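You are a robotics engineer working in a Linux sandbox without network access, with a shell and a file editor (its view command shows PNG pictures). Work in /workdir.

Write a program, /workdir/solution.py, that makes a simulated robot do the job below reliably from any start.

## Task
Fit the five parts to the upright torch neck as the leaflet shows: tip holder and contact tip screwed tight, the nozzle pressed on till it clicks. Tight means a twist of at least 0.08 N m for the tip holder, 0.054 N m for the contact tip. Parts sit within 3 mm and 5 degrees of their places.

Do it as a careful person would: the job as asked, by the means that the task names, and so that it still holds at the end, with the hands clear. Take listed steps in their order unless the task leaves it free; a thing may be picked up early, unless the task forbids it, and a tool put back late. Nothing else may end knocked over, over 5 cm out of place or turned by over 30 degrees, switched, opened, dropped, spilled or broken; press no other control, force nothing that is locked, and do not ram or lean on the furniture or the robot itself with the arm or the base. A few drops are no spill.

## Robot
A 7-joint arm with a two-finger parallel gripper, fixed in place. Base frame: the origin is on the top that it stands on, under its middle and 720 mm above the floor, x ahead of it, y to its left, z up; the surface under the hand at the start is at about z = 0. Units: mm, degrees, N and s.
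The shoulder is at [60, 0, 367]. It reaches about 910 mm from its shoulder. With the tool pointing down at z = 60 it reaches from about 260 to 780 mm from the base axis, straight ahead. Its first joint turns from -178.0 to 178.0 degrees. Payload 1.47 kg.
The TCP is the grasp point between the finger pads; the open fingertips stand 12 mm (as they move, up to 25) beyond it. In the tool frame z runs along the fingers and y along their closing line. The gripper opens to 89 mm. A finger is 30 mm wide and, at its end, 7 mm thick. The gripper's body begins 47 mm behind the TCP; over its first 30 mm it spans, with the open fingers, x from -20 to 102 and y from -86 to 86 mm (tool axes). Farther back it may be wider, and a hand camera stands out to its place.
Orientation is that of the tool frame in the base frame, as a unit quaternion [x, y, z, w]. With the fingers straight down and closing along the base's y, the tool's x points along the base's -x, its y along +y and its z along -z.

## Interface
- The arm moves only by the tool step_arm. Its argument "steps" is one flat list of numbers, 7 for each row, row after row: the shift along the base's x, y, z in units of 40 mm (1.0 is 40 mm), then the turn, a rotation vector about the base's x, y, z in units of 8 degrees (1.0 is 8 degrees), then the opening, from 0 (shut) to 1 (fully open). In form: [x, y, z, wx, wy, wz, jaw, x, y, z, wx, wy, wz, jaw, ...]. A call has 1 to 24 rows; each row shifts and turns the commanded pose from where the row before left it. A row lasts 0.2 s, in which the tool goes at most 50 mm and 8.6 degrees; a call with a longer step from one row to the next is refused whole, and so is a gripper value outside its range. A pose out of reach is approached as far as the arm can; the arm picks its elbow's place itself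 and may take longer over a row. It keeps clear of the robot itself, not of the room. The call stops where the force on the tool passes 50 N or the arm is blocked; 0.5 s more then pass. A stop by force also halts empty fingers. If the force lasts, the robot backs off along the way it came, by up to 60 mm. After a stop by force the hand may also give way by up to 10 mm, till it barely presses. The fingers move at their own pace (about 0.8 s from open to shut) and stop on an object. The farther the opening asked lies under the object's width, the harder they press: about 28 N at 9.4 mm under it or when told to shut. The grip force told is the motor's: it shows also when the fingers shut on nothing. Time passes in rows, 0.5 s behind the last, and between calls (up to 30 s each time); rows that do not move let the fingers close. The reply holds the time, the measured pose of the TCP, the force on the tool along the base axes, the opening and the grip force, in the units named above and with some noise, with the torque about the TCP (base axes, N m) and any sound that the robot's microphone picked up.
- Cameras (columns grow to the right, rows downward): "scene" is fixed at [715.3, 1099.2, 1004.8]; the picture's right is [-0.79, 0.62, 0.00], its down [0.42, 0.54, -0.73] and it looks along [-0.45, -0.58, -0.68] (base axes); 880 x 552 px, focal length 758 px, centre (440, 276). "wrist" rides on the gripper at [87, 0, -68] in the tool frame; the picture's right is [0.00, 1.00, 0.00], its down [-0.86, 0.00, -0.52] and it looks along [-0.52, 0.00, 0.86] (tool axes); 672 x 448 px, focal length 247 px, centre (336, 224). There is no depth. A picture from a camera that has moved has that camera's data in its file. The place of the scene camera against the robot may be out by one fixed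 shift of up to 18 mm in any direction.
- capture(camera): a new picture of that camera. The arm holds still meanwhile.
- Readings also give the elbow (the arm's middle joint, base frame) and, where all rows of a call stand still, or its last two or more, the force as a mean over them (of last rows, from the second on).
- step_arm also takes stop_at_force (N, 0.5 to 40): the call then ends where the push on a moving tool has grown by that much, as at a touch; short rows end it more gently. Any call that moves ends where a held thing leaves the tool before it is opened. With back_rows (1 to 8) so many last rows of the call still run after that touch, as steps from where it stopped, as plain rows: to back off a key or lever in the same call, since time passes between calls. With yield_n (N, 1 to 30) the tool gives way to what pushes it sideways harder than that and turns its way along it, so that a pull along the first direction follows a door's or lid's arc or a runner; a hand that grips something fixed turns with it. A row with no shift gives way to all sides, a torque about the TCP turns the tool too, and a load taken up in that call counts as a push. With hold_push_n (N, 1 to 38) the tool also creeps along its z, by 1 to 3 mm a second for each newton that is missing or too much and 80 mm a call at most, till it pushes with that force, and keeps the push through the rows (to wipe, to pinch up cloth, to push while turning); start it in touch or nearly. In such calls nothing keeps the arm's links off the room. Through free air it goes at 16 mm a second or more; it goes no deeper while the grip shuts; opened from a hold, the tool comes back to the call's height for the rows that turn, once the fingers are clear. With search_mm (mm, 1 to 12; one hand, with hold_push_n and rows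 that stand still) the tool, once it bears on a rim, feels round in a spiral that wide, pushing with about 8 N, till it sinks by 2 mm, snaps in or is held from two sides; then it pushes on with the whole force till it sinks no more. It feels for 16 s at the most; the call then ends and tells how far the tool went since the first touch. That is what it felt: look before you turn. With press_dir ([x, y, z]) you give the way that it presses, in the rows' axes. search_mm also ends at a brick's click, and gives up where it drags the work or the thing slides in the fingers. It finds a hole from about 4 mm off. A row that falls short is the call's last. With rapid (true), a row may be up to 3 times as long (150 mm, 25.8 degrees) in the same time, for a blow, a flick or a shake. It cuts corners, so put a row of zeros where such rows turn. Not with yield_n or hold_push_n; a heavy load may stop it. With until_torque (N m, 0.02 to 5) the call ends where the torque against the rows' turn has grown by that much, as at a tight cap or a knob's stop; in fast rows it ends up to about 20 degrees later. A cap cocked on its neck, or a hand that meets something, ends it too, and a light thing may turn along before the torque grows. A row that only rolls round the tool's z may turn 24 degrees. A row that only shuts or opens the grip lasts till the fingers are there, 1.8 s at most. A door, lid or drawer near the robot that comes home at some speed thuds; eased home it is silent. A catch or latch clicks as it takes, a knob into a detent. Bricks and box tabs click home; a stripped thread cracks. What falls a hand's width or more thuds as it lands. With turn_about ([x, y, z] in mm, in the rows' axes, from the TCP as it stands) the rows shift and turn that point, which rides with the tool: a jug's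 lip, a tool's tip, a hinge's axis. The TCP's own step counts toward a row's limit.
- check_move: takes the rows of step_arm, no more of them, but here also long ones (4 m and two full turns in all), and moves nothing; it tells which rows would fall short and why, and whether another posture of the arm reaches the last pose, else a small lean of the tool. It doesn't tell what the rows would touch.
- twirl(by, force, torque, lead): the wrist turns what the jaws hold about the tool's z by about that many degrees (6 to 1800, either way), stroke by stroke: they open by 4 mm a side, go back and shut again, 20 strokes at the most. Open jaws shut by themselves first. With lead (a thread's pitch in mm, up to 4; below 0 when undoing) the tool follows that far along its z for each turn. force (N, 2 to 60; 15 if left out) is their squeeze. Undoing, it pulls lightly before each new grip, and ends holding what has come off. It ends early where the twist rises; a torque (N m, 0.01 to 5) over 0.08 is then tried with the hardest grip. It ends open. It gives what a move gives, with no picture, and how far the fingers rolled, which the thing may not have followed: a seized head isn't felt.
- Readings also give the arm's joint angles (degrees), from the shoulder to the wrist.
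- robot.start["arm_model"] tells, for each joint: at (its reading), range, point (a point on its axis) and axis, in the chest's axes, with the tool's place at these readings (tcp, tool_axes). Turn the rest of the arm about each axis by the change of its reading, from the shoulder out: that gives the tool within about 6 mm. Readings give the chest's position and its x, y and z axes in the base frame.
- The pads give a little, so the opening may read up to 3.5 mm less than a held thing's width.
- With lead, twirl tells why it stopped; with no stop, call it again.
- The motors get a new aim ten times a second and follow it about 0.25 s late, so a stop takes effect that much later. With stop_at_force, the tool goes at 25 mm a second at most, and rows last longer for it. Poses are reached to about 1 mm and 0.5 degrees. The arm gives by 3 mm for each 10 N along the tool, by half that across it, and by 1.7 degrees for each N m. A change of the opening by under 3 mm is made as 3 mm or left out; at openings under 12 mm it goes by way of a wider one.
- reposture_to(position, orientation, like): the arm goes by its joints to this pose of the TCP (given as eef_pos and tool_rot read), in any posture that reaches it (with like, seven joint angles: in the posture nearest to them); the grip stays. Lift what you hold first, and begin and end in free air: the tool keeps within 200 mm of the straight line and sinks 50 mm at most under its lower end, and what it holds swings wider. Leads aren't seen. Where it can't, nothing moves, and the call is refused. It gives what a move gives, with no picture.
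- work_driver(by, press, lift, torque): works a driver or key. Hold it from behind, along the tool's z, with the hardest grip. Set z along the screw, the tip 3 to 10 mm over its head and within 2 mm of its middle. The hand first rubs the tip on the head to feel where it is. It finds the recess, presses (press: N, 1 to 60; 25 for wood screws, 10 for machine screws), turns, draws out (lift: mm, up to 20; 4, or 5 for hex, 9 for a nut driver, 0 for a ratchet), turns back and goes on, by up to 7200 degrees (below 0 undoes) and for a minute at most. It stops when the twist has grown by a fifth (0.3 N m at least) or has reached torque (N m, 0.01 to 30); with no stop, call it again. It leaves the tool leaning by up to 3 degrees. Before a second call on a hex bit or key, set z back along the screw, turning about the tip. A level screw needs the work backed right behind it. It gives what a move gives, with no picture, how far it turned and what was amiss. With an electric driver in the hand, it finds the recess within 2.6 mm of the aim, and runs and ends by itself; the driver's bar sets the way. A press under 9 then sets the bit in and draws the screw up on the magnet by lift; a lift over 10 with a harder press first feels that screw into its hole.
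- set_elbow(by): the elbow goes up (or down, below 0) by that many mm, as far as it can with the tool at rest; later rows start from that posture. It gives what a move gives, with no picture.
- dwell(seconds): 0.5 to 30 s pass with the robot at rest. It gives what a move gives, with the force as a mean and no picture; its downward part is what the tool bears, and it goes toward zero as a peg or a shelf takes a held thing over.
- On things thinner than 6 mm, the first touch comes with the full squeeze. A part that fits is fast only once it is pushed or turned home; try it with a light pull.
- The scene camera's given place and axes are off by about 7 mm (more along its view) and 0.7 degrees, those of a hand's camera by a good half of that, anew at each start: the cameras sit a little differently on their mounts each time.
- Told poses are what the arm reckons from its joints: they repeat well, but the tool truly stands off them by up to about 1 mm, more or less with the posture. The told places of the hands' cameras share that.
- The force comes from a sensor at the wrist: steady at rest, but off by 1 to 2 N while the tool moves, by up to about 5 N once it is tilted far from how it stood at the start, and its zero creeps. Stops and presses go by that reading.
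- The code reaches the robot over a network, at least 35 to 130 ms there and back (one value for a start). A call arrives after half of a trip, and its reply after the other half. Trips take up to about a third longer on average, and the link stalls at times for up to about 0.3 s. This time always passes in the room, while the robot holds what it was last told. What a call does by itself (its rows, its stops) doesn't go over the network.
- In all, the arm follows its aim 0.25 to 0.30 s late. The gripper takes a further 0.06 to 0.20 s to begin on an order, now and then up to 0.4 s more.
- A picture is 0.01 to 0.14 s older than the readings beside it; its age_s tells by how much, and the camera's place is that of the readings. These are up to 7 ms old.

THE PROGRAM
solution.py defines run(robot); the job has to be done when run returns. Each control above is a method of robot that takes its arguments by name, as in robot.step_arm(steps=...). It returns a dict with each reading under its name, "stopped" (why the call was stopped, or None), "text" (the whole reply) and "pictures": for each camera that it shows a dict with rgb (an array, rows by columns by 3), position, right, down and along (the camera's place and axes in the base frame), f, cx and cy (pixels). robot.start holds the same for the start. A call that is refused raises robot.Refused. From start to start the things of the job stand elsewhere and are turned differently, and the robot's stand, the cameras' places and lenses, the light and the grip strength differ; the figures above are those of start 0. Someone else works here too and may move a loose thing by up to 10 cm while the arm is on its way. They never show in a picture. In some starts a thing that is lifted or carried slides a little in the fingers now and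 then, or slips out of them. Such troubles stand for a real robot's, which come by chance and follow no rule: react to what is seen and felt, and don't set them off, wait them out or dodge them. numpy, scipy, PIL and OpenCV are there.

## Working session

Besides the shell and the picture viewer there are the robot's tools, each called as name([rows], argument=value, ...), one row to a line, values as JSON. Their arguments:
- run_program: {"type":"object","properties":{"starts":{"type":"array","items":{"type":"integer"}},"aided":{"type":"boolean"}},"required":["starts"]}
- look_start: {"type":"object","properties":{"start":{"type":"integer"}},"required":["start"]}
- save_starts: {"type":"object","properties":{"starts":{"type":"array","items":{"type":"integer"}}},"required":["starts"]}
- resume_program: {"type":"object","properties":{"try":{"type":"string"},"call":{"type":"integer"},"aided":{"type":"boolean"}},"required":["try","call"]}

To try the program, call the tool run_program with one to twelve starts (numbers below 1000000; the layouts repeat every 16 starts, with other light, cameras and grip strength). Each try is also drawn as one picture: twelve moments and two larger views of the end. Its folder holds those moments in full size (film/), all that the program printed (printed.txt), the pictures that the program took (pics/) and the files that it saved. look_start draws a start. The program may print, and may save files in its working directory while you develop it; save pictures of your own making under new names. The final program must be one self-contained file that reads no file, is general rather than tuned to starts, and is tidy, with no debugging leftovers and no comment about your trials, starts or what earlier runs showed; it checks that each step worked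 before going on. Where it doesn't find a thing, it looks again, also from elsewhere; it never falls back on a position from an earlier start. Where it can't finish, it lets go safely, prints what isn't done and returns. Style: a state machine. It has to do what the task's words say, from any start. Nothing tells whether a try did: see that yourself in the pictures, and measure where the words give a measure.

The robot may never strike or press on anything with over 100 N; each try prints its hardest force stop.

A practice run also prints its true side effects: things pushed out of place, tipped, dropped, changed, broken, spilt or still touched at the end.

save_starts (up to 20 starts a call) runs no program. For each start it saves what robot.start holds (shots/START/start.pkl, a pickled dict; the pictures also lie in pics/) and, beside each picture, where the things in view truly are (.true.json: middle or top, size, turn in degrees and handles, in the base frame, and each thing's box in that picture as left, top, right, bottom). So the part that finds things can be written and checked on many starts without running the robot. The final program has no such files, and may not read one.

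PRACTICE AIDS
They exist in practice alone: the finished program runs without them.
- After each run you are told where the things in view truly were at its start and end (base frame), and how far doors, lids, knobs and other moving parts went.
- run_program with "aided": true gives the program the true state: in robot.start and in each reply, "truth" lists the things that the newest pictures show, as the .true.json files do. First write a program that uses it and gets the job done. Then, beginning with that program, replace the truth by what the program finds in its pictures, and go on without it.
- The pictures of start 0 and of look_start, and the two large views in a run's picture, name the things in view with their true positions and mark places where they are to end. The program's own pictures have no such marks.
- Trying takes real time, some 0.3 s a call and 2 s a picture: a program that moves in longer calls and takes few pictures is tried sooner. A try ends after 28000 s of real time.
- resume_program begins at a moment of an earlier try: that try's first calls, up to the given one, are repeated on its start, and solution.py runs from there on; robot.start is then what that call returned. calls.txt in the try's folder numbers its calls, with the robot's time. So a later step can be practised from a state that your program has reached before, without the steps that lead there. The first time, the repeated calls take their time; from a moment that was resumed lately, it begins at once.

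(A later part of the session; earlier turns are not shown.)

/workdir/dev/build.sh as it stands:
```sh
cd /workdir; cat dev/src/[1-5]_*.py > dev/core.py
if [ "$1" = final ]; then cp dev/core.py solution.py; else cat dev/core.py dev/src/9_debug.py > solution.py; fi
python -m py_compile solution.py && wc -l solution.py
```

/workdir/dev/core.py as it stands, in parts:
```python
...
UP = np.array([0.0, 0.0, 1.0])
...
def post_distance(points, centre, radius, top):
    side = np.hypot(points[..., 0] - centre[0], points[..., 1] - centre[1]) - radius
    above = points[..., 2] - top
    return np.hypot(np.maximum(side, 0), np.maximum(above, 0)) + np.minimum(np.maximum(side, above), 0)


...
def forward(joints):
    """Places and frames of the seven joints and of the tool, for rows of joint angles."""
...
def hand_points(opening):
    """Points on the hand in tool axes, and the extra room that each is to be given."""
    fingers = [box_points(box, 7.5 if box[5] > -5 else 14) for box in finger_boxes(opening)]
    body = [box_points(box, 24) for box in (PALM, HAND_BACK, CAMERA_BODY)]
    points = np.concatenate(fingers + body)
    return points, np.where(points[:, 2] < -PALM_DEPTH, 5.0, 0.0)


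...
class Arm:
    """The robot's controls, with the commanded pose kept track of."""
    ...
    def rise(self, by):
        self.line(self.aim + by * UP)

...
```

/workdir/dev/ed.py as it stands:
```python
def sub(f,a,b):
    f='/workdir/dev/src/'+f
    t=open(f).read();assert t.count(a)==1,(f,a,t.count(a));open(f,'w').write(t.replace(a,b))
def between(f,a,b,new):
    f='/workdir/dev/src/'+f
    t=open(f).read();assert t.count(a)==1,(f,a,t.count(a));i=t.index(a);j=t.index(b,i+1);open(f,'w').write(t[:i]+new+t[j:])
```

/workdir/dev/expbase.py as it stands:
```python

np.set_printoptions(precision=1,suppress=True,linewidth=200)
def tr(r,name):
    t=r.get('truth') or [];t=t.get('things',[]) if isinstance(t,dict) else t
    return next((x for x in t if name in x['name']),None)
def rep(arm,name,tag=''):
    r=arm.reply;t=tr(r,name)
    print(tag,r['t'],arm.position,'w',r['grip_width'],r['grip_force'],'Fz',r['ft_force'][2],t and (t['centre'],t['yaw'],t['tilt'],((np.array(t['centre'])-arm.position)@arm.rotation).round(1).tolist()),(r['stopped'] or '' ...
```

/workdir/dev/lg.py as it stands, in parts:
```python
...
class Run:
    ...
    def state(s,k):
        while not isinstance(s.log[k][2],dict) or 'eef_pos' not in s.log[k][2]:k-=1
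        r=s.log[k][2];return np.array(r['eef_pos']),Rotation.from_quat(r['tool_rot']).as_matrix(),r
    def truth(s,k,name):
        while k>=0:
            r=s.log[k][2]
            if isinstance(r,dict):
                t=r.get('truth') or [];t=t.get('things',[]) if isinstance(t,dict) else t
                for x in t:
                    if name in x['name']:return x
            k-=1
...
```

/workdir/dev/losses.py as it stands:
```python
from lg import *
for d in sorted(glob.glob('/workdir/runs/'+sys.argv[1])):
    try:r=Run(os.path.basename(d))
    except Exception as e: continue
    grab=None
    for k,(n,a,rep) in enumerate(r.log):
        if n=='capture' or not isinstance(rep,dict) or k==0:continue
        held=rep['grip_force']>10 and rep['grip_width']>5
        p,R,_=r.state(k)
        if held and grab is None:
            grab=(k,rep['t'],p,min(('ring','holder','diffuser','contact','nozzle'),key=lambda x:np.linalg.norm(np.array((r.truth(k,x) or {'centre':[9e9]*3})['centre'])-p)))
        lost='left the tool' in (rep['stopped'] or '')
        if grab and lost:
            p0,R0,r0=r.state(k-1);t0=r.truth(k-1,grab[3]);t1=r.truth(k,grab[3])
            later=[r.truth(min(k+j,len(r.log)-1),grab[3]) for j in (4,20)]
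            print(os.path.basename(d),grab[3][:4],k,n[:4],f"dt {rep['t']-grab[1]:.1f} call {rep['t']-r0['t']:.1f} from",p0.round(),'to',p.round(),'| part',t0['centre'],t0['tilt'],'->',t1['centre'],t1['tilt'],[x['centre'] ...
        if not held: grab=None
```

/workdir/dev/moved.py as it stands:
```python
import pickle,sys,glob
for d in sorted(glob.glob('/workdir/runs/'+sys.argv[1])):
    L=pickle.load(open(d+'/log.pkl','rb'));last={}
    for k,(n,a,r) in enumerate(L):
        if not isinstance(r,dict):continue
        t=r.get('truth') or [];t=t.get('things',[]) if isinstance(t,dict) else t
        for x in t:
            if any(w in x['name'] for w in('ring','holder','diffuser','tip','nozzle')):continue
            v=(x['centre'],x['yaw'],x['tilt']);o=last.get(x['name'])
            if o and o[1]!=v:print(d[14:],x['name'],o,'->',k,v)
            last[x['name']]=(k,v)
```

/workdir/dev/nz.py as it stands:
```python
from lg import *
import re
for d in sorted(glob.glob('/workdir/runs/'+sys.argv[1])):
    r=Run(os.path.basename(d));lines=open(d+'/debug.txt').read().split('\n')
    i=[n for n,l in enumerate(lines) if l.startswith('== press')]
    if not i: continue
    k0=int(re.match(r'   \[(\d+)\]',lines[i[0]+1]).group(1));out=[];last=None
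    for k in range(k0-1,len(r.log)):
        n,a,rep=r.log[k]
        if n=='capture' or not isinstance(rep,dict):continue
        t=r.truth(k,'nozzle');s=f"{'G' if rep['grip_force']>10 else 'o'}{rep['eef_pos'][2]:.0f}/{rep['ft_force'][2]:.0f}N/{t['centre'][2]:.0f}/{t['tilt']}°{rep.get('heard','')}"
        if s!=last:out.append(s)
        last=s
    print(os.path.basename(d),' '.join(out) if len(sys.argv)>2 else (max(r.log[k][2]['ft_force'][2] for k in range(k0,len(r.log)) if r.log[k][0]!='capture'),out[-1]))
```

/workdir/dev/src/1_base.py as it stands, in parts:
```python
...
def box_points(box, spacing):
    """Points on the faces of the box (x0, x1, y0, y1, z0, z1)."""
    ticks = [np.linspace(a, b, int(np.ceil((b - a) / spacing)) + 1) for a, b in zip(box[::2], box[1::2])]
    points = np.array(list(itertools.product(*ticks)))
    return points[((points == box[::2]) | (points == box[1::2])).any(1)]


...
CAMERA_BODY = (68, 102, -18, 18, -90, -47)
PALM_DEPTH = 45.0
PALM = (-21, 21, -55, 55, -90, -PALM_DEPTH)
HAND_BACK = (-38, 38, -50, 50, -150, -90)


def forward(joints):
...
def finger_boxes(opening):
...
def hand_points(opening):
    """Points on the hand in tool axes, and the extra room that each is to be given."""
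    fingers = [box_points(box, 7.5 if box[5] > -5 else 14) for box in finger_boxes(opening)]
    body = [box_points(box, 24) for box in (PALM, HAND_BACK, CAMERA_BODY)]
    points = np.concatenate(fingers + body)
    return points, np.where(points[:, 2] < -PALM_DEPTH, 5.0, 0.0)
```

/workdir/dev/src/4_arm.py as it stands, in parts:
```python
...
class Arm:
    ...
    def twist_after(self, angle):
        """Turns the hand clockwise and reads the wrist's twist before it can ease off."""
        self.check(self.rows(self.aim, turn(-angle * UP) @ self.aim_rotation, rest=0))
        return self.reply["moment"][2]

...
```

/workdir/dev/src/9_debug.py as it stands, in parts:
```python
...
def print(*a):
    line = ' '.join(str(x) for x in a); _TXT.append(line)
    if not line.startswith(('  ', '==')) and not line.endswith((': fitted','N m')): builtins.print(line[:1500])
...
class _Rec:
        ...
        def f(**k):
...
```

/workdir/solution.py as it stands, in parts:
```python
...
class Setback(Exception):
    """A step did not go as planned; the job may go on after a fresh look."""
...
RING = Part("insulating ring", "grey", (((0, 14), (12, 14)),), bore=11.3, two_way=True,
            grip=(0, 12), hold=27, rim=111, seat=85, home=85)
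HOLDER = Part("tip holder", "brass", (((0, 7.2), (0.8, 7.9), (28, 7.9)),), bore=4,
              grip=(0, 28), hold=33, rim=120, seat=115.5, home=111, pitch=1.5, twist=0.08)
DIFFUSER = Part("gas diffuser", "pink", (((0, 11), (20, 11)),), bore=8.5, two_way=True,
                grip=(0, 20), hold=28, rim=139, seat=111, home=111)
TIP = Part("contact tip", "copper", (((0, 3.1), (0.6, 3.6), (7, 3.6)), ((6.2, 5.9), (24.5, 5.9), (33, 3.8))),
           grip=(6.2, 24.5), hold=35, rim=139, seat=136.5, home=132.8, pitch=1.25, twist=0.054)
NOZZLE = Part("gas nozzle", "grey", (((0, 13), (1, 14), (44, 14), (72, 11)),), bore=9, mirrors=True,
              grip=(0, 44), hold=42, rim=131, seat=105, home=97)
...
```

```bash
cd /workdir/dev; python lg.py 035_start4 holder 212 233 | cut -c1-170; grep "\[22[1-9]\]\|\[230\]" ../runs/035_start4/debug.txt | cut -c1-200
```

```text
212 step [442.9 283.5  29.5] z [0.31, -0.03, -0.95] w 34.1 0.1 | T [452.0, 284.0, 8.0] -95.0 90 inhand [-1.9  1.3 23.2] 
213 step [442.9 283.4  29.4] z [0.31, -0.03, -0.95] w 16.1 28.0 | T [452.0, 283.0, 8.0] -95.0 90 inhand [-2.1  0.4 23.2] 
214 step [442.6 283.3  74. ] z [0.31, -0.03, -0.95] w 16.1 28.2 | T [451.0, 283.0, 53.0] -95.0 90 inhand [-1.5  0.5 22.6] 
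215 step [457.7 295.5  73.2] z [0.38, -0.22, -0.9] w 16.1 28.4 | T [467.0, 289.0, 53.0] -149.0 97 inhand [-1.6 -0.5 23.1] 
216 step [470.4 307.3  71.8] z [0.51, -0.34, -0.79] w 16.1 27.9 | T [481.0, 297.0, 54.0] 179.0 93 inhand [-2.5 -0.7 23. ] 
217 step [483.4 317.2  71.5] z [0.64, -0.41, -0.65] w 16.1 28.2 | T [496.0, 306.0, 56.0] 157.0 71 inhand [-2.8 -0.4 22.7] 
218 repo [482.6 317.4  71. ] z [0.64, -0.42, -0.65] w 16.1 27.6 | T [495.0, 306.0, 55.0] 157.0 71 inhand [-3.  -0.8 23. ] 
219 step [493.3 327.   69.5] z [0.76, -0.43, -0.48] w 16.1 27.6 | T [509.0, 316.0, 57.0] 139.0 38 inhand [-2.5  0.3 22.7] 
220 step [504.4 335.8  68.5] z [0.86, -0.4, -0.31] w 16.1 27.5 | T [523.0, 327.0, 59.0] 126.0 1 inhand [-2.7  0.1 22.5] 
221 step [504.2 335.6  68.5] z [0.86, -0.4, -0.31] w 16.1 28.1 | T [523.0, 327.0, 59.0] 126.0 1 inhand [-2.7 -0.1 22.6] 
222 step [504.2 335.6  31. ] z [0.86, -0.4, -0.31] w 16.1 28.0 | T [523.0, 327.0, 21.0] 126.0 1 inhand [-3.2 -0.2 22.7] 
223 step [504.3 335.5  27.2] z [0.86, -0.4, -0.31] w 16.1 28.6 | T [523.0, 327.0, 18.0] 126.0 1 inhand [-2.3 -0.2 22.4] stopped in row 8: the force on the tool 
224 step [504.3 335.5  27.2] z [0.86, -0.4, -0.31] w 16.1 27.9 | T [523.0, 327.0, 18.0] 126.0 1 inhand [-2.3 -0.2 22.4] stopped in row 1: the force on the tool 
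225 step [504.3 335.4  27.2] z [0.86, -0.4, -0.31] w 31.9 0.0 | T [523.0, 327.0, 14.0] 128.0 0 inhand [-6.2 -0.3 23.6] 
226 step [504.1 335.7  86.2] z [0.86, -0.4, -0.31] w 31.9 0.0 | T [523.0, 327.0, 14.0] 128.0 0 inhand [-62.2  -0.2  42.2] 
227 step [504.2 335.6  86. ] z [0.86, -0.4, -0.31] w 60.1 0.0 | T [523.0, 327.0, 14.0] 128.0 0 inhand [-62.   -0.3  42. ] 
228 repo [504.2 335.1 246.5] z [0.86, -0.4, -0.31] w 60.1 0.0 | T [523.0, 327.0, 14.0] 128.0 0 inhand [-214.4   -1.    92.2] 
229 repo [522.8 327.1  79.9] z [0.0, 0.0, -1.0] w 60.1 0.1 | T [566.0, 335.0, 8.0] 102.0 90 inhand [ -0.3 -43.7  72. ] 
230 step [522.8 327.   79.9] z [0.0, -0.0, -1.0] w 60.1 0.0 | T [566.0, 335.0, 8.0] 102.0 90 inhand [ -0.4 -43.8  72. ] 
231 pic
232 repo [466.9 154.9 250.3] z [0.0, -0.0, -1.0] w 60.1 0.0 | T [566.0, 335.0, 8.0] 102.0 90 inhand [-203.1  -33.3  242.1] 
233 step [467.1 155.4 250.2] z [0.0, -0.0, -1.0] w 60.1 0.0 | T [566.0, 335.0, 8.0] 102.0 90 inhand [-203.1  -33.5  241.5] 
   [221] step t330.8 [504.2,335.6,68.5] F[-0.3,-0.5,0.2] M0.07 w16.1 q[66,54,-8,105,-84,66,157]    
   [222] stepG t334.4 [504.2,335.6,31.0] F[-0.1,-0.5,0.3] M0.07 w16.1 q[66,60,-8,101,-84,66,159]    
   [223] stepG t336.6 [504.3,335.5,27.2] F[-0.3,-0.4,0.3] M0.07 w16.1 q[66,60,-8,101,-84,66,159]   TOUCH 
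   [224] stepG t337.4 [504.3,335.5,27.2] F[0.9,-1.1,1.2] M0.07 w16.1 q[66,60,-8,101,-84,66,159]   TOUCH 
   [225] step t339.1 [504.3,335.4,27.2] F[-0.1,-0.5,0.8] M0.05 w31.9 q[66,60,-8,101,-84,66,159]    
   [226] step t340.3 [504.1,335.7,86.2] F[0.0,-0.3,0.8] M0.04 w31.9 q[66,50,-8,107,-84,66,156]    
   [227] step t342.4 [504.2,335.6,86.0] F[-0.2,-0.5,0.7] M0.07 w60.1 q[66,51,-8,107,-84,66,156]    
   [228] repo t344.1 [504.2,335.1,246.5] F[-0.1,-0.3,0.4] M0.04 w60.1 q[66,27,-8,117,-81,69,140] like[67,27,-8,116,-81,69,141]   
   [229] repo t346.5 [522.8,327.1,79.9] F[0.0,-0.4,0.3] M-0.01 w60.1 q[35,40,0,105,0,36,115] like[35,40,0,104,0,36,115]   
   [230] step t347.6 [522.8,327.0,79.9] F[0.0,-0.4,0.3] M-0.01 w60.1 q[35,40,0,105,0,36,115]    
```

```bash
cd /workdir/dev; python - <<'E'
from lg import *
r=Run('035_start4');a=np.array(r.state(228)[2]['joint angles']);b=np.array(r.state(229)[2]['joint angles'])
way=np.linspace(a,b,21);p,f=forward(way);pts,_=hand_points(60)
for pp,ff in zip(p[:,7],f[:,7]):
    w=pp+pts@ff.T;print(pp,round(w[:,2].min()),round(post_distance(w,(523,327),8,28).min()),end=' | ')
print();print(r.log[229][2]['text'][-400:])
E
cat > fs.py <<'E'
from lg import *
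import re
rows=[];rel=[]
for d in sorted(sum((glob.glob('/workdir/runs/'+g) for g in sys.argv[1:]),[])):
    try:r=Run(os.path.basename(d))
    except Exception as e: continue
    G=[k for k,(n,a,rep) in enumerate(r.log) if 'stop_at_force' in a and isinstance(rep,dict)]
    for k in G:
        rep=r.log[k][2];p,R,_=r.state(k);tilt=np.degrees(np.arccos(min(1,-R[2,2])))
        touch='as much as' in (rep['stopped'] or '')
        nxt=r.state(k+1)[0] if k+1 in G else None
        false=touch and nxt is not None and p[2]-nxt[2]>1.5
        rows.append((tilt>45,rep['t']-r.state(k-1)[2]['t'],false))
        if touch and nxt is None and rep['grip_force']>10 and rep['grip_width']>5 and p[2]<70:
            nm=min(('ring','holder','diffuser','contact','nozzle'),key=lambda x:np.linalg.norm(np.array((r.truth(k,x) or {'centre':[9e9]*3})['centre'])-p))
            t0,t1=r.truth(k,nm),r.truth(k+2,nm)
            rel.append((round(tilt),nm[:4],t0['centre'][2]-t1['centre'][2],t1['tilt']-t0['tilt'],rep['ft_force'][2]))
rows=np.array(rows,float)
for t in(0,1):
    v=rows[rows[:,0]==t];print('tilted',t,'calls',len(v),'secs',v[:,1].sum().round(),'false',v[:,2].sum())
print(len(rel),[x for x in rel if abs(x[2])>1 or abs(x[3])>6])
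E
python fs.py '0[23][012]_*' '035_*'
```

```text
[503.9 335.  245.9] 225 198 | [502.5 325.7 230.1] 208 180 | [500.4 317.5 214.9] 192 164 | [497.7 310.7 200.3] 176 148 | [494.7 305.2 186.5] 161 133 | [491.4 301.  173.4] 147 119 | [488.2 298.1 161.1] 135 107 | [485.1 296.4 149.7] 123 95 | [482.4 295.9 139.2] 112 84 | [480.3 296.3 129.6] 102 75 | [478.8 297.7 120.9] 93 66 | [478.2 299.9 113.1] 86 59 | [478.5 302.7 106.2] 79 52 | [479.9 306.  100.2] 74 46 | [482.5 309.6  95. ] 69 41 | [486.2 313.2  90.8] 65 38 | [491.2 316.8  87.3] 63 35 | [497.4 320.1  84.5] 61 33 | [504.9 322.9  82.5] 60 33 | [513.6 325.1  81. ] 59 34 | [523.4 326.5  80.2] 59 38 | 
t: 346.5
eef_pos: [522.8, 327.1, 79.9]
tool_rot: [0.766, -0.643, 0.001, -0.001]
ft_force: [0.0, -0.4, 0.3]
moment: [0.05, 0.0, -0.01]
grip_width: 60.1
grip_force: 0.1
joint angles: [35.2, 39.6, 0.0, 104.6, -0.2, 35.7, 115.4]
elbow: [246.0, 131.0, 559.1]
chest position: [0.1, -0.0, 367.0]
chest axes: [[1.0, -0.0001, 0.0], [0.0001, 1.0, 0.0], [0.0, 0.0, 1.0]]
tilted 0 calls 1192 secs 3273.0 false 3.0
tilted 1 calls 197 secs 532.0 false 0.0
98 [(72, 'cont', 3.0, -1, 0.9), (72, 'hold', 3.0, 0, -1.5), (72, 'cont', 3.0, 0, 0.8), (72, 'hold', 3.0, 0, 2.1), (72, 'cont', 2.0, 0, 0.7), (72, 'hold', 4.0, 0, 1.5), (72, 'cont', 2.0, -1, 2.0), (72, 'hold', 3.0, 0, 0.9), (72, 'cont', 4.0, 0, 0.1), (72, 'hold', 3.0, -1, -0.1), (72, 'cont', 3.0, 0, 1.2), (71, 'hold', 3.0, 0, 1.9), (72, 'cont', 3.0, -1, 0.4), (72, 'hold', 2.0, -1, -0.8), (72, 'cont', 2.0, 0, 1.8), (72, 'hold', 4.0, 0, 0.7), (72, 'cont', 3.0, -1, 1.1), (72, 'hold', 3.0, 0, 1.1), (72, 'cont', 4.0, 0, 2.1), (72, 'hold', 4.0, -1, 2.0), (72, 'hold', 5.0, 0, 1.0), (71, 'cont', 2.0, -1, -0.1), (72, 'hold', 3.0, 0, 1.2), (72, 'cont', 3.0, 0, -0.2), (72, 'hold', 5.0, 0, 2.6), (72, 'hold',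 -77.0, 0, 1.1), (72, 'hold', 3.0, 0, -0.2), (72, 'cont', 2.0, 0, 0.4), (0, 'nozz', -59.0, 0, 0.4), (0, 'nozz', -61.0, 0, -0.7), (0, 'nozz', -57.0, 0, 0.8), (0, 'nozz', -57.0, 0, 0.4), (0, 'nozz', -57.0, 1, 1.1), (0, 'nozz', -54.0, 0, 1.1), (0, 'nozz', -54.0, 0, 1.0), (0, 'nozz', -51.0, 0, 0.8), (0, 'nozz', -51.0, 0, 0.8), (0, 'nozz', -51.0, 0, 1.1), (0, 'nozz', -51.0, 0, 1.4), (0, 'nozz', -46.0, 0, 1.4), (0, 'nozz', -47.0, 0, 1.0), (72, 'hold', 4.0, -1, -1.1), (72, 'cont', 3.0, 0, 2.1), (72, 'hold', 4.0, 0, 2.3), (72, 'cont', 3.0, 0, 3.9), (72, 'hold', 3.0, 0, -1.3), (71, 'cont', 2.0, -1, 0.6), (72, 'hold', 3.0, 0, 1.6), (72, 'cont', 3.0, 0, 0.0), (72, 'hold', 3.0, 0, 1.3), (72, 'cont', 3.0, 0, 1.8), (72, 'hold', 2.0, -1, 2.0), (72, 'cont', 3.0, -2, 2.8), (72, 'hold', 4.0, -1, 1.2), (72, 'hold', 4.0, -1, 0.5), (72, 'cont', 2.0, -1, 0.5)]
```

```bash
cd /workdir/dev; cat core.py expbase.py > ../solution.py; cat >> ../solution.py <<'E'
def run(robot):
    arm=Arm(robot);arm.opening=0.0
    for k in range(9):
        arm.rows(arm.aim-1*UP,rest=3);r=arm.reply;t=tr(r,'holder');print(arm.position,r['ft_force'],r['moment'],t['centre'],t['tilt'],arm.rotation[:,2].round(3).tolist())
        if r['ft_force'][2]>14:break
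    arm.rise(10)
E
```

```text
(no output)
```

resume_program(try="035_start4", call=222, aided=true)

```text
start 4: the program ran to its end; ended at 349 s after 10 calls; force stops 0; side effects: th holder is still touched; picture: runs/036_start4/film.png
truly, at the start (base frame, mm): insulating ring middle [526.0, 98.0, 6.0], turned -125.0 degrees; gas diffuser middle [386.0, 174.0, 10.0], turned 36.0 degrees; tip holder middle [406.0, 269.0, 8.0], turned -115.0 degrees; contact tip middle [394.0, 15.0, 6.0], turned -156.0 degrees; gas nozzle middle [636.0, 323.0, 14.0], turned -7.0 degrees; leaflet middle [687.0, -56.0, 133.0], turned -148.0 degrees
truly, at the end (base frame, mm): insulating ring middle [483.0, 203.0, 91.0], turned -110.0 degrees; gas diffuser middle [386.0, 174.0, 10.0], turned 36.0 degrees; tip holder middle [522.0, 326.0, 22.0], turned 126.0 degrees; contact tip middle [394.0, 15.0, 6.0], turned -156.0 degrees; gas nozzle middle [636.0, 323.0, 14.0], turned -7.0 degrees; leaflet middle [687.0, -56.0, 133.0], turned -148.0 degrees
[504.1 335.4  29.9] [-0.2, -0.5, 0.4] [0.07, 0.07, 0.08] [523.0, 327.0, 20.0] 1 [0.862, -0.402, -0.308]
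[504.3 335.5  28.9] [-0.1, -0.4, 0.3] [0.07, 0.08, 0.06] [523.0, 327.0, 19.0] 1 [0.862, -0.402, -0.308]
[504.4 335.5  27.9] [-0.1, -0.4, 0.5] [0.08, 0.09, 0.06] [523.0, 327.0, 18.0] 1 [0.862, -0.402, -0.308]
[504.5 335.4  27.1] [0.5, -0.8, 2.2] [0.16, 0.22, 0.04] [523.0, 327.0, 17.0] 1 [0.861, -0.401, -0.313]
[504.6 335.6  26.7] [0.0, -1.5, 3.8] [0.22, 0.34, 0.12] [523.0, 327.0, 17.0] 1 [0.861, -0.4, -0.316]
[504.7 335.7  26.5] [-0.7, -1.7, 4.5] [0.25, 0.42, 0.2] [523.0, 327.0, 17.0] 1 [0.861, -0.397, -0.319]
[504.7 335.5  26.2] [0.3, -1.5, 6.2] [0.32, 0.56, 0.07] [523.0, 327.0, 16.0] 1 [0.859, -0.397, -0.322]
[505.2 336.   25.6] [0.0, -3.8, 8.5] [0.42, 0.71, 0.29] [524.0, 327.0, 15.0] 1 [0.86, -0.392, -0.327]
[505.2 336.   25.3] [-1.1, -2.5, 9.1] [0.4, 0.85, 0.34] [524.0, 327.0, 15.0] 2 [0.858, -0.393, -0.331]
```

```bash
cd /workdir/dev; python - <<'E'
from ed import *
sub('1_base.py','''HAND_BACK = (-38, 38, -50, 50, -150, -90)
''','''HAND_BACK = (-38, 38, -50, 50, -150, -90)
HAND_COLLAR = (-56, -56, -24, 24, -96, -80)
''')
between('1_base.py','''    """Points on the hand in tool axes''','\n\n','''    """Points on the hand in tool axes, and the extra room for each; those with none may come down on the bench."""
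    fingers = [box_points(box, 7.5 if box[5] > -5 else 14) for box in finger_boxes(opening)]
    body = [box_points(box, 24) for box in (PALM, HAND_BACK, CAMERA_BODY, HAND_COLLAR)]
    points = np.concatenate(fingers + body)
    return points, np.where((points[:, 2] < -PALM_DEPTH) & (points[:, 0] > HAND_COLLAR[0]), 5.0, 0.0)''')
E
cd ..; sh dev/build.sh; tail -12 dev/src/1_base.py; cd dev; python lr.py '035_*'
```

```text
1748 solution.py
    return boxes + [(x0, x1, -y1, -y0, z0, z1) for x0, x1, y0, y1, z0, z1 in boxes]


@functools.lru_cache(maxsize=None)
def hand_points(opening):
    """Points on the hand in tool axes, and the extra room for each; those with none may come down on the bench."""
    fingers = [box_points(box, 7.5 if box[5] > -5 else 14) for box in finger_boxes(opening)]
    body = [box_points(box, 24) for box in (PALM, HAND_BACK, CAMERA_BODY, HAND_COLLAR)]
    points = np.concatenate(fingers + body)
    return points, np.where((points[:, 2] < -PALM_DEPTH) & (points[:, 0] > HAND_COLLAR[0]), 5.0, 0.0)


carry_to_torch 21 low share 1.0
   zmax [196.9 224.3 271.9 273.7 316.4] -> [177.5 198.7 221.9 246.1 246.8]
   len [258.2 278.7 322.5 344.4 454.9] -> [221.3 233.5 249.3 274.1 311.5]
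   lack [0.  0.  0.  0.  1.5] -> [0.  0.  0.  0.  6.4]
roll_over 19 low share 0.7368421052631579
   zmax [ 96.8 234.8 303.1 310.  328.7] -> [ 60.6  82.5 167.5 273.5 328.7]
   len [242.1 517.4 640.6 720.8 771.7] -> [ 69.4 150.8 457.5 709.5 721.5]
   lack [0. 0. 0. 0. 0.] -> [0.  0.  0.  0.  9.8]
move_aside 2 low share 1.0
   zmax [57.3 60.4 62.4 63.5 64.3] -> [57.3 60.4 62.4 63.5 64.3]
   len [ 75.4  87.1  94.5  98.9 101.8] -> [ 75.3  87.   94.2  98.6 101.5]
   lack [0. 0. 0. 0. 0.] -> [0. 0. 0. 0. 0.]
```

run_program(starts=[16,17,18,19,20,21,22,23], aided=true)

```text
start 16: the program ran to its end; ended at 861 s after 434 calls; force stops 0; side effects: none; picture: runs/037_start16/film.png
truly, at the start (base frame, mm): insulating ring middle [119.0, 285.0, 6.0], turned 78.0 degrees; gas diffuser middle [245.0, 523.0, 10.0], turned -129.0 degrees; tip holder middle [49.0, 442.0, 8.0], turned 113.0 degrees; contact tip middle [25.0, 532.0, 6.0], turned 116.0 degrees; gas nozzle middle [72.0, 557.0, 14.0], turned -28.0 degrees; leaflet middle [-219.0, 374.0, 133.0], turned 80.0 degrees
truly, at the end (base frame, mm): insulating ring middle [152.0, 414.0, 91.0], turned 107.0 degrees; contact tip middle [152.0, 415.0, 149.0], turned -34.0 degrees; gas nozzle middle [152.0, 415.0, 133.0], turned -59.0 degrees; leaflet middle [-219.0, 374.0, 133.0], turned 80.0 degrees
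All five parts are fitted.

start 17: the program ran to its end; ended at 873 s after 433 calls; force stops 0; side effects: none; picture: runs/037_start17/film.png
truly, at the start (base frame, mm): insulating ring middle [280.0, 227.0, 6.0], turned 76.0 degrees; gas diffuser middle [568.0, 196.0, 10.0], turned -104.0 degrees; tip holder middle [224.0, 77.0, 8.0], turned 23.0 degrees; contact tip middle [312.0, 100.0, 6.0], turned 56.0 degrees; gas nozzle middle [633.0, 248.0, 14.0], turned -33.0 degrees
truly, at the end (base frame, mm): insulating ring middle [437.0, 151.0, 91.0], turned 52.0 degrees; contact tip middle [436.0, 151.0, 149.0], turned -98.0 degrees; gas nozzle middle [437.0, 150.0, 134.0], turned -98.0 degrees; leaflet middle [211.0, 416.0, 133.0], turned 45.0 degrees
All five parts are fitted.

start 18: the program ran to its end; ended at 1130 s after 612 calls; force stops 0; side effects: none; picture: runs/037_start18/film.png
truly, at the start (base frame, mm): insulating ring middle [324.0, 426.0, 6.0], turned 178.0 degrees; gas diffuser middle [560.0, 482.0, 10.0], turned 160.0 degrees; tip holder middle [423.0, 108.0, 8.0], turned 13.0 degrees; contact tip middle [225.0, 354.0, 6.0], turned -88.0 degrees; gas nozzle middle [663.0, 266.0, 14.0], turned -44.0 degrees; leaflet middle [504.0, -54.0, 133.0], turned -176.0 degrees
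truly, at the end (base frame, mm): insulating ring middle [435.0, 252.0, 91.0], turned 154.0 degrees; contact tip middle [435.0, 252.0, 149.0], turned -84.0 degrees; gas nozzle middle [435.0, 252.0, 133.0], turned 168.0 degrees; leaflet middle [504.0, -54.0, 133.0], turned -176.0 degrees
tip holder: it slipped out of the fingers
tip holder: it is no longer where it was
tip holder: it slipped out of the fingers
tip holder: it slipped out of the fingers
contact tip: it slipped out of the fingers
All five parts are fitted.

start 19: the program ran to its end; ended at 992 s after 516 calls; force stops 0; side effects: none; picture: runs/037_start19/film.png
truly, at the start (base frame, mm): insulating ring middle [649.0, 402.0, 6.0], turned -54.0 degrees; gas diffuser middle [382.0, 276.0, 10.0], turned 26.0 degrees; tip holder middle [438.0, 20.0, 8.0], turned 71.0 degrees; contact tip middle [367.0, 136.0, 6.0], turned -20.0 degrees; gas nozzle middle [639.0, 159.0, 14.0], turned 162.0 degrees; leaflet middle [680.0, -42.0, 133.0], turned -139.0 degrees
truly, at the end (base frame, mm): insulating ring middle [483.0, 203.0, 91.0], turned -96.0 degrees; contact tip middle [483.0, 203.0, 149.0], turned -36.0 degrees; gas nozzle middle [483.0, 203.0, 133.0], turned 149.0 degrees; leaflet middle [680.0, -42.0, 133.0], turned -139.0 degrees
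insulating ring: it slipped out of the fingers
contact tip: it slipped out of the fingers
All five parts are fitted.

start 20: the program ran to its end; ended at 993 s after 560 calls; force stops 0; side effects: none; picture: runs/037_start20/film.png
truly, at the start (base frame, mm): insulating ring middle [526.0, 98.0, 6.0], turned -125.0 degrees; gas diffuser middle [386.0, 174.0, 10.0], turned 36.0 degrees; tip holder middle [406.0, 269.0, 8.0], turned -115.0 degrees; contact tip middle [394.0, 15.0, 6.0], turned -156.0 degrees; gas nozzle middle [636.0, 323.0, 14.0], turned -7.0 degrees
truly, at the end (base frame, mm): insulating ring middle [482.0, 203.0, 91.0], turned -110.0 degrees; contact tip middle [483.0, 203.0, 149.0], turned -57.0 degrees; gas nozzle middle [483.0, 203.0, 134.0], turned -88.0 degrees; leaflet middle [687.0, -56.0, 133.0], turned -148.0 degrees
contact tip: it slipped out of the fingers
contact tip: it slipped out of the fingers
contact tip: it slipped out of the fingers
gas nozzle: it slipped out of the fingers
gas nozzle: it slipped out of the fingers
All five parts are fitted.

start 21: the program ran to its end; ended at 829 s after 418 calls; force stops 0; side effects: none; picture: runs/037_start21/film.png
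truly, at the start (base frame, mm): insulating ring middle [521.0, -462.0, 6.0], turned -129.0 degrees; gas diffuser middle [297.0, -309.0, 10.0], turned 176.0 degrees; tip holder middle [459.0, -147.0, 8.0], turned 30.0 degrees; contact tip middle [341.0, -173.0, 6.0], turned -122.0 degrees; gas nozzle middle [437.0, -413.0, 14.0], turned -148.0 degrees; leaflet middle [186.0, -496.0, 133.0], turned 144.0 degrees
truly, at the end (base frame, mm): insulating ring middle [416.0, -270.0, 91.0], turned -121.0 degrees; contact tip middle [415.0, -271.0, 149.0], turned 87.0 degrees; gas nozzle middle [415.0, -271.0, 133.0], turned -157.0 degrees; leaflet middle [186.0, -496.0, 133.0], turned 144.0 degrees
All five parts are fitted.

start 22: the program ran to its end; ended at 1122 s after 592 calls; force stops 0; side effects: none; picture: runs/037_start22/film.png
truly, at the start (base frame, mm): insulating ring middle [449.0, -168.0, 6.0], turned -41.0 degrees; gas diffuser middle [362.0, -380.0, 10.0], turned 163.0 degrees; tip holder middle [496.0, -336.0, 8.0], turned 23.0 degrees; contact tip middle [396.0, -331.0, 8.0], turned -91.0 degrees; gas nozzle middle [278.0, -279.0, 14.0], turned -94.0 degrees
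truly, at the end (base frame, mm): insulating ring middle [415.0, -271.0, 91.0], turned -54.0 degrees; contact tip middle [415.0, -271.0, 149.0], turned 56.0 degrees; gas nozzle middle [415.0, -271.0, 133.0], turned -148.0 degrees; leaflet middle [182.0, -491.0, 133.0], turned 128.0 degrees
tip holder: it slipped out of the fingers
tip holder: not found
tip holder: it slipped out of the fingers
tip holder: it slipped out of the fingers
All five parts are fitted.

start 23: the program ran to its end; ended at 780 s after 403 calls; force stops 0; side effects: none; picture: runs/037_start23/film.png
truly, at the start (base frame, mm): insulating ring middle [206.0, 305.0, 6.0], turned 151.0 degrees; gas diffuser middle [264.0, 287.0, 10.0], turned -88.0 degrees; tip holder middle [294.0, 545.0, 8.0], turned 72.0 degrees; contact tip middle [332.0, 673.0, 6.0], turned -101.0 degrees; gas nozzle middle [311.0, 604.0, 14.0], turned 168.0 degrees; leaflet middle [-29.0, 510.0, 133.0], turned 105.0 degrees
truly, at the end (base frame, mm): insulating ring middle [202.0, 415.0, 91.0], turned 158.0 degrees; contact tip middle [202.0, 415.0, 149.0], turned -44.0 degrees; gas nozzle middle [202.0, 415.0, 133.0], turned -48.0 degrees; leaflet middle [-29.0, 510.0, 133.0], turned 105.0 degrees
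All five parts are fitted.
```

```bash
cd /workdir/dev; python summ.py '037_*'; python losses.py '037_*' | sed 's/\[\[.*\]\]//' | cut -c1-170; python moved.py '037_*'; python nz.py '037_*'; grep -c REFUSED ../runs/037_*/debug.txt; grep -h "tightened" ../runs/037_*/debug.txt | awk '{printf "%s ", $(NF-2)}'
```

```text
037_start16 tw919.0 [12,13]+6 tw903.0 [10,9]+6 S165 snap(25.9N z122.6)
037_start17 tw913.0 [20,18]+0 S170 tw925.0 [7,11]+1 snap(15.9N z123.5)
037_start18 thud tw900.0 [8,7,14,15]+4 tw913.0 [8,12]+5 S148 snap(25.5N z122.4)
037_start19 thud tw898.0 [15,14]+5 thud tw910.0!None tw1.0 [8,7,10]+6 snap(23.0N z122.7)
037_start20 tw901.0 [21,19]+0 tw914.0 [3,9,10]+4 snap(15.0N z123.3)
037_start21 tw901.0 [9,7,8,10,14,14]+7 S138 tw913.0 [8,8,10]+8 snap(21.7N z122.6)
037_start22 thud tw899.0 [18,16]+0 tw913.0 [9,10]+6 snap(20.7N z122.6)
037_start23 tw913.0 [13,14]+6 tw904.0 [10,8]+5 snap(27.0N z122.2)
037_start18 hold 102 step dt 5.6 call 3.8 from [414. 106.  73.] to [438. 152. 153.] | part [423.0, 108.0, 52.0] 90 -> [485.0, 143.0, 8.0] 90  rolled 48
037_start18 hold 246 step dt 13.9 call 1.6 from [545. 362.  70.] to [543. 358.  70.] | part [559.0, 348.0, 58.0] 32 -> [535.0, 306.0, 8.0] 90  rolled 53
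037_start18 cont 445 step dt 3.1 call 1.2 from [559. 350.  80.] to [547. 340. 108.] | part [559.0, 350.0, 62.0] 0 -> [555.0, 347.0, 17.0] 0  rolled 10
037_start19 ring 56 step dt 9.2 call 1.9 from [541. 273. 183.] to [500. 223. 183.] | part [541.0, 272.0, 163.0] 0 -> [514.0, 257.0, 19.0] 20  rolled 54
037_start19 cont 304 step dt 8.7 call 2.0 from [379. 140. 193.] to [393. 123. 217.] | part [373.0, 142.0, 169.0] 91 -> [526.0, 71.0, 6.0] 90  rolled 143
037_start20 cont 234 step dt 7.6 call 1.3 from [450.  68.  73.] to [470.  85.  72.] | part [460.0, 76.0, 52.0] 98 -> [517.0, 114.0, 6.0] 90  rolled 77
037_start20 cont 267 step dt 1.4 call 1.4 from [538. 121.  28.] to [538. 121.  70.] | part [534.0, 127.0, 6.0] 90 -> [534.0, 128.0, 6.0] 90  rolled 8
037_start20 cont 303 step dt 8.8 call 2.9 from [565. 152. 116.] to [587. 177. 115.] | part [560.0, 166.0, 97.0] 93 -> [607.0, 240.0, 6.0] 90  rolled 79
037_start20 nozz 421 step dt 1.4 call 1.4 from [630. 324.  28.] to [629. 323.  69.] | part [636.0, 323.0, 14.0] 90 -> [632.0, 316.0, 14.0] 90  rolled 7
037_start20 nozz 452 step dt 4.7 call 2.1 from [624. 316.  71.] to [624. 315. 105.] | part [630.0, 316.0, 57.0] 90 -> [589.0, 303.0, 14.0] 90  rolled 39
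037_start22 hold 102 step dt 7.6 call 1.6 from [ 512. -343.   71.] to [ 522. -345.   71.] | part [521.0, -333.0, 52.0] 95 -> [570.0, -335.0, 8.0] 90  rolled 102
037_start22 hold 177 step dt 4.8 call 2.9 from [ 595. -343.   77.] to [ 506. -307.  148.] | part [595.0, -344.0, 58.0] 0 -> [504.0, -303.0, 8.0] 90  rolled 5
037_start22 hold 265 step dt 1.5 call 1.5 from [ 539. -371.   33.] to [ 539. -371.   70.] | part [539.0, -371.0, 14.0] 0 -> [539.0, -370.0, 14.0] 0  rolled 1
037_start16 (25.9, 'G300/-0N/133/0°')
037_start17 (15.9, 'G300/0N/134/1°')
037_start18 (25.5, 'G300/-0N/133/0°')
037_start19 (23.0, 'G300/-0N/133/0°')
037_start20 (15.0, 'G300/-0N/134/0°')
037_start21 (21.7, 'G300/0N/133/0°')
037_start22 (20.7, 'G300/-1N/133/0°')
037_start23 (27.0, 'G300/0N/133/0°')
../runs/037_start16/debug.txt:0
../runs/037_start17/debug.txt:0
../runs/037_start18/debug.txt:0
../runs/037_start19/debug.txt:0
../runs/037_start20/debug.txt:0
../runs/037_start21/debug.txt:0
../runs/037_start22/debug.txt:0
../runs/037_start23/debug.txt:0
0.125 0.092 0.190 0.092 0.147 0.100 0.145 0.085 0.198 0.095 0.143 0.088 0.170 0.095 0.138 0.090 
```

View /workdir/runs/037_start22/film.png

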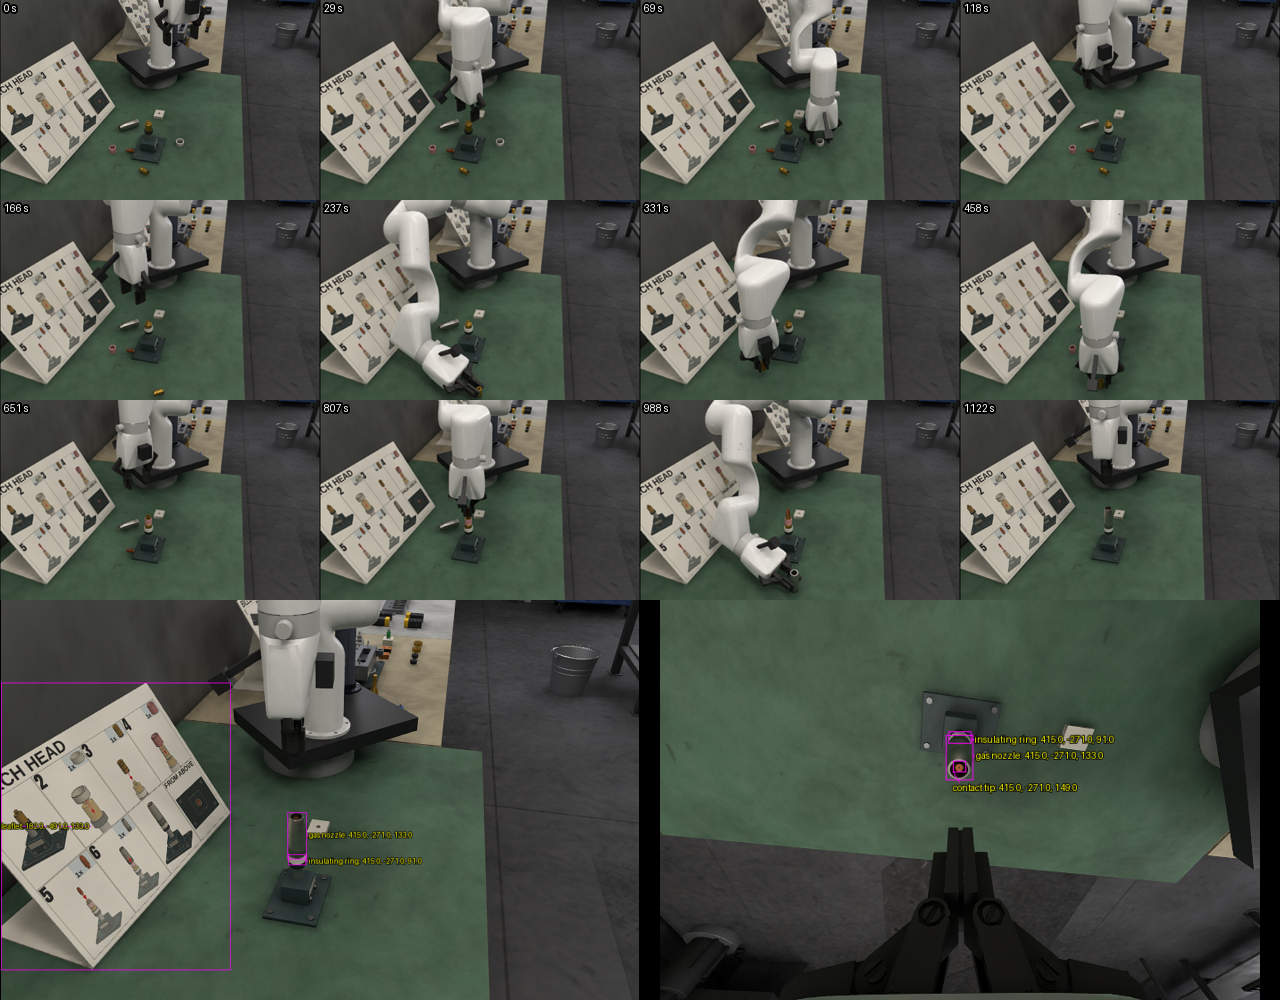

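```bash
cd /workdir; grep -v "repo\|step\|refine\|choose\|picture" runs/037_start22/debug.txt | grep -B12 -A8 "not found" | cut -c1-200; echo; grep -v "repo\|step\|refine\|choose\|picture" runs/037_start18/debug.txt | grep -B6 -A4 "no longer" | cut -c1-200; for s in 16 17 18 19 20 21 22 23; do grep "^==" runs/037_start$s/debug.txt | awk '{print $2}' | sort | uniq -c | awk '$2=="search"||$2=="take"||$2=="move_aside"||$2=="roll_over"||$2=="retake"||$2=="slip_on"{printf "%s:%s ",$2,$1}'; echo; done
```

```text
   band_contrast -0.90 0.0s
   identify (0.89 P([ 496.25 -335.68    7.9 ] az-157.2 el0.0) 5.05) 0.1s
== take tip holder held None truth ([496.0, -336.0, 8.0], 90)
== roll_over tip holder held P([-2.66  0.   22.72] az-0.0 el-17.9) truth ([496.0, -336.0, 51.0], 90)
tip holder: it slipped out of the fingers
== recover tip holder held P([-2.66  0.   22.72] az-0.0 el-17.9) truth ([570.0, -335.0, 8.0], 90)
== search tip holder held None truth ([586.0, -339.0, 8.0], 90)
   candidates ((0.93 P([ 585.05 -339.53    7.9 ] az75.0 el0.0))) 0.2s
== inspect tip holder held None truth ([586.0, -339.0, 8.0], 90)
   band_contrast 1.20 0.0s
   identify (0.29 P([ 605.35 -309.6     7.9 ] az84.5 el0.0) 7.98) 0.1s
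== inspect tip holder held None truth ([611.0, -294.0, 8.0], 90)
tip holder: not found
== search tip holder held None truth ([611.0, -294.0, 8.0], 90)
   candidates ((0.89 P([ 610.   -294.58    7.9 ] az60.0 el0.0))) 0.1s
== inspect tip holder held None truth ([611.0, -294.0, 8.0], 90)
   band_contrast 0.66 0.0s
   identify (0.91 P([ 610.98 -293.68    7.9 ] az-126.8 el0.0) 4.42) 0.1s
   band_contrast 0.66 0.0s
   band_contrast 0.94 0.0s
   identify (0.90 P([ 611.04 -293.72    7.9 ] az-126.7 el0.0) 5.33) 0.1s

   band_contrast 0.68 0.0s
   identify (0.91 P([484.59 142.76   7.9 ] az169.1 el0.0) 4.51) 0.1s
   band_contrast 0.68 0.0s
   band_contrast 0.55 0.0s
   identify (0.92 P([484.5  142.73   7.9 ] az169.0 el0.0) 4.08) 0.1s
== take tip holder held None truth ([485.0, 143.0, 8.0], 90)
tip holder: it is no longer where it was
== recover tip holder held None truth ([407.0, 128.0, 8.0], 90)
== search tip holder held None truth ([407.0, 128.0, 8.0], 90)
   candidates ((0.92 P([405.96 129.05   7.9 ] az60.0 el0.0))) 0.2s
== inspect tip holder held None truth ([407.0, 128.0, 8.0], 90)
move_aside:1 roll_over:3 search:5 slip_on:5 take:9 
move_aside:1 roll_over:3 search:5 slip_on:5 take:9 
move_aside:1 roll_over:6 search:10 slip_on:5 take:15 
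retake:1 roll_over:5 search:7 slip_on:5 take:11 
roll_over:6 search:10 slip_on:5 take:13 
roll_over:3 search:5 slip_on:5 take:8 
move_aside:2 roll_over:5 search:9 slip_on:5 take:14 
roll_over:3 search:5 slip_on:5 take:8 
```

```bash
cd /workdir/dev; python - <<'E'
from ed import *
between('4_arm.py','        twists = [self.twist_after(3) - idle]','\n\nclass Reach','''        twists = []
        while sum(twists[-3:]) < 3 * goal and len(twists) < 15:
            twists.append(self.twist_after(3) - idle)
        return np.mean(twists[-3:])
''')
E
cat > faults.py <<'E'

_done=set()
def _fault(name, key, when, after=False):
    fn=getattr(Job,name)
    def g(self,*a,**k):
        if after: r=fn(self,*a,**k)
        if key not in _done and when(self):
            _done.add(key)
            if key=='quit': self.setbacks=99
            raise Setback('TEST '+key)
        return r if after else fn(self,*a,**k)
    g.__name__=name;setattr(Job,name,g)
if MODE==1:
    _fault('slip_on','ring held over torch',lambda j:j.part is RING)
    _fault('screw','holder held on thread',lambda j:j.part is HOLDER)
    _fault('check_height','holder tight',lambda j:j.part is HOLDER)
    _fault('release','diffuser released',lambda j:j.part is DIFFUSER,True)
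    _fault('check_height','tip tight',lambda j:j.part is TIP)
    _fault('slip_on','nozzle held over torch',lambda j:j.part is NOZZLE)
    _fault('press','nozzle engaged',lambda j:j.part is NOZZLE)
    _fault('check_height','nozzle clicked',lambda j:j.part is NOZZLE)
else:
    _fault('slip_on','quit',lambda j:j.part is HOLDER)
E
cd ..; sh dev/build.sh; (echo "MODE=1"; cat dev/faults.py) >> solution.py
```

```text
1748 solution.py
```

run_program(starts=[21,23], aided=true)

```text
start 21: the program ran to its end; ended at 1309 s after 673 calls; force stops 0; side effects: none; picture: runs/038_start21/film.png
truly, at the start (base frame, mm): insulating ring middle [521.0, -462.0, 6.0], turned -129.0 degrees; gas diffuser middle [297.0, -309.0, 10.0], turned 176.0 degrees; tip holder middle [459.0, -147.0, 8.0], turned 30.0 degrees; contact tip middle [341.0, -173.0, 6.0], turned -122.0 degrees; gas nozzle middle [437.0, -413.0, 14.0], turned -148.0 degrees; leaflet middle [186.0, -496.0, 133.0], turned 144.0 degrees
truly, at the end (base frame, mm): insulating ring middle [416.0, -271.0, 91.0], turned -122.0 degrees; contact tip middle [415.0, -271.0, 149.0], turned 84.0 degrees; gas nozzle middle [415.0, -271.0, 133.0], turned -143.0 degrees; leaflet middle [186.0, -496.0, 133.0], turned 144.0 degrees
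insulating ring: TEST ring held over torch
tip holder: TEST holder held on thread
tip holder: TEST holder tight
gas diffuser: TEST diffuser released
gas diffuser: it does not go onto the torch
contact tip: TEST tip tight
gas nozzle: TEST nozzle held over torch
gas nozzle: TEST nozzle engaged
gas nozzle: TEST nozzle clicked
All five parts are fitted.

start 23: the program ran to its end; ended at 1315 s after 746 calls; force stops 0; side effects: none; picture: runs/038_start23/film.png
truly, at the start (base frame, mm): insulating ring middle [206.0, 305.0, 6.0], turned 151.0 degrees; gas diffuser middle [264.0, 287.0, 10.0], turned -88.0 degrees; tip holder middle [294.0, 545.0, 8.0], turned 72.0 degrees; contact tip middle [332.0, 673.0, 6.0], turned -101.0 degrees; gas nozzle middle [311.0, 604.0, 14.0], turned 168.0 degrees; leaflet middle [-29.0, 510.0, 133.0], turned 105.0 degrees
truly, at the end (base frame, mm): insulating ring middle [203.0, 415.0, 91.0], turned 145.0 degrees; contact tip middle [202.0, 415.0, 149.0], turned -52.0 degrees; gas nozzle middle [202.0, 415.0, 133.0], turned -48.0 degrees; leaflet middle [-29.0, 510.0, 133.0], turned 105.0 degrees
insulating ring: TEST ring held over torch
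tip holder: TEST holder held on thread
tip holder: TEST holder tight
gas diffuser: TEST diffuser released
contact tip: TEST tip tight
gas nozzle: TEST nozzle held over torch
gas nozzle: TEST nozzle engaged
gas nozzle: TEST nozzle clicked
gas nozzle: not found
gas nozzle: not found
gas nozzle: not found
gas nozzle: not found
gas nozzle: not found
gas nozzle: not found
Not done: gas nozzle
```

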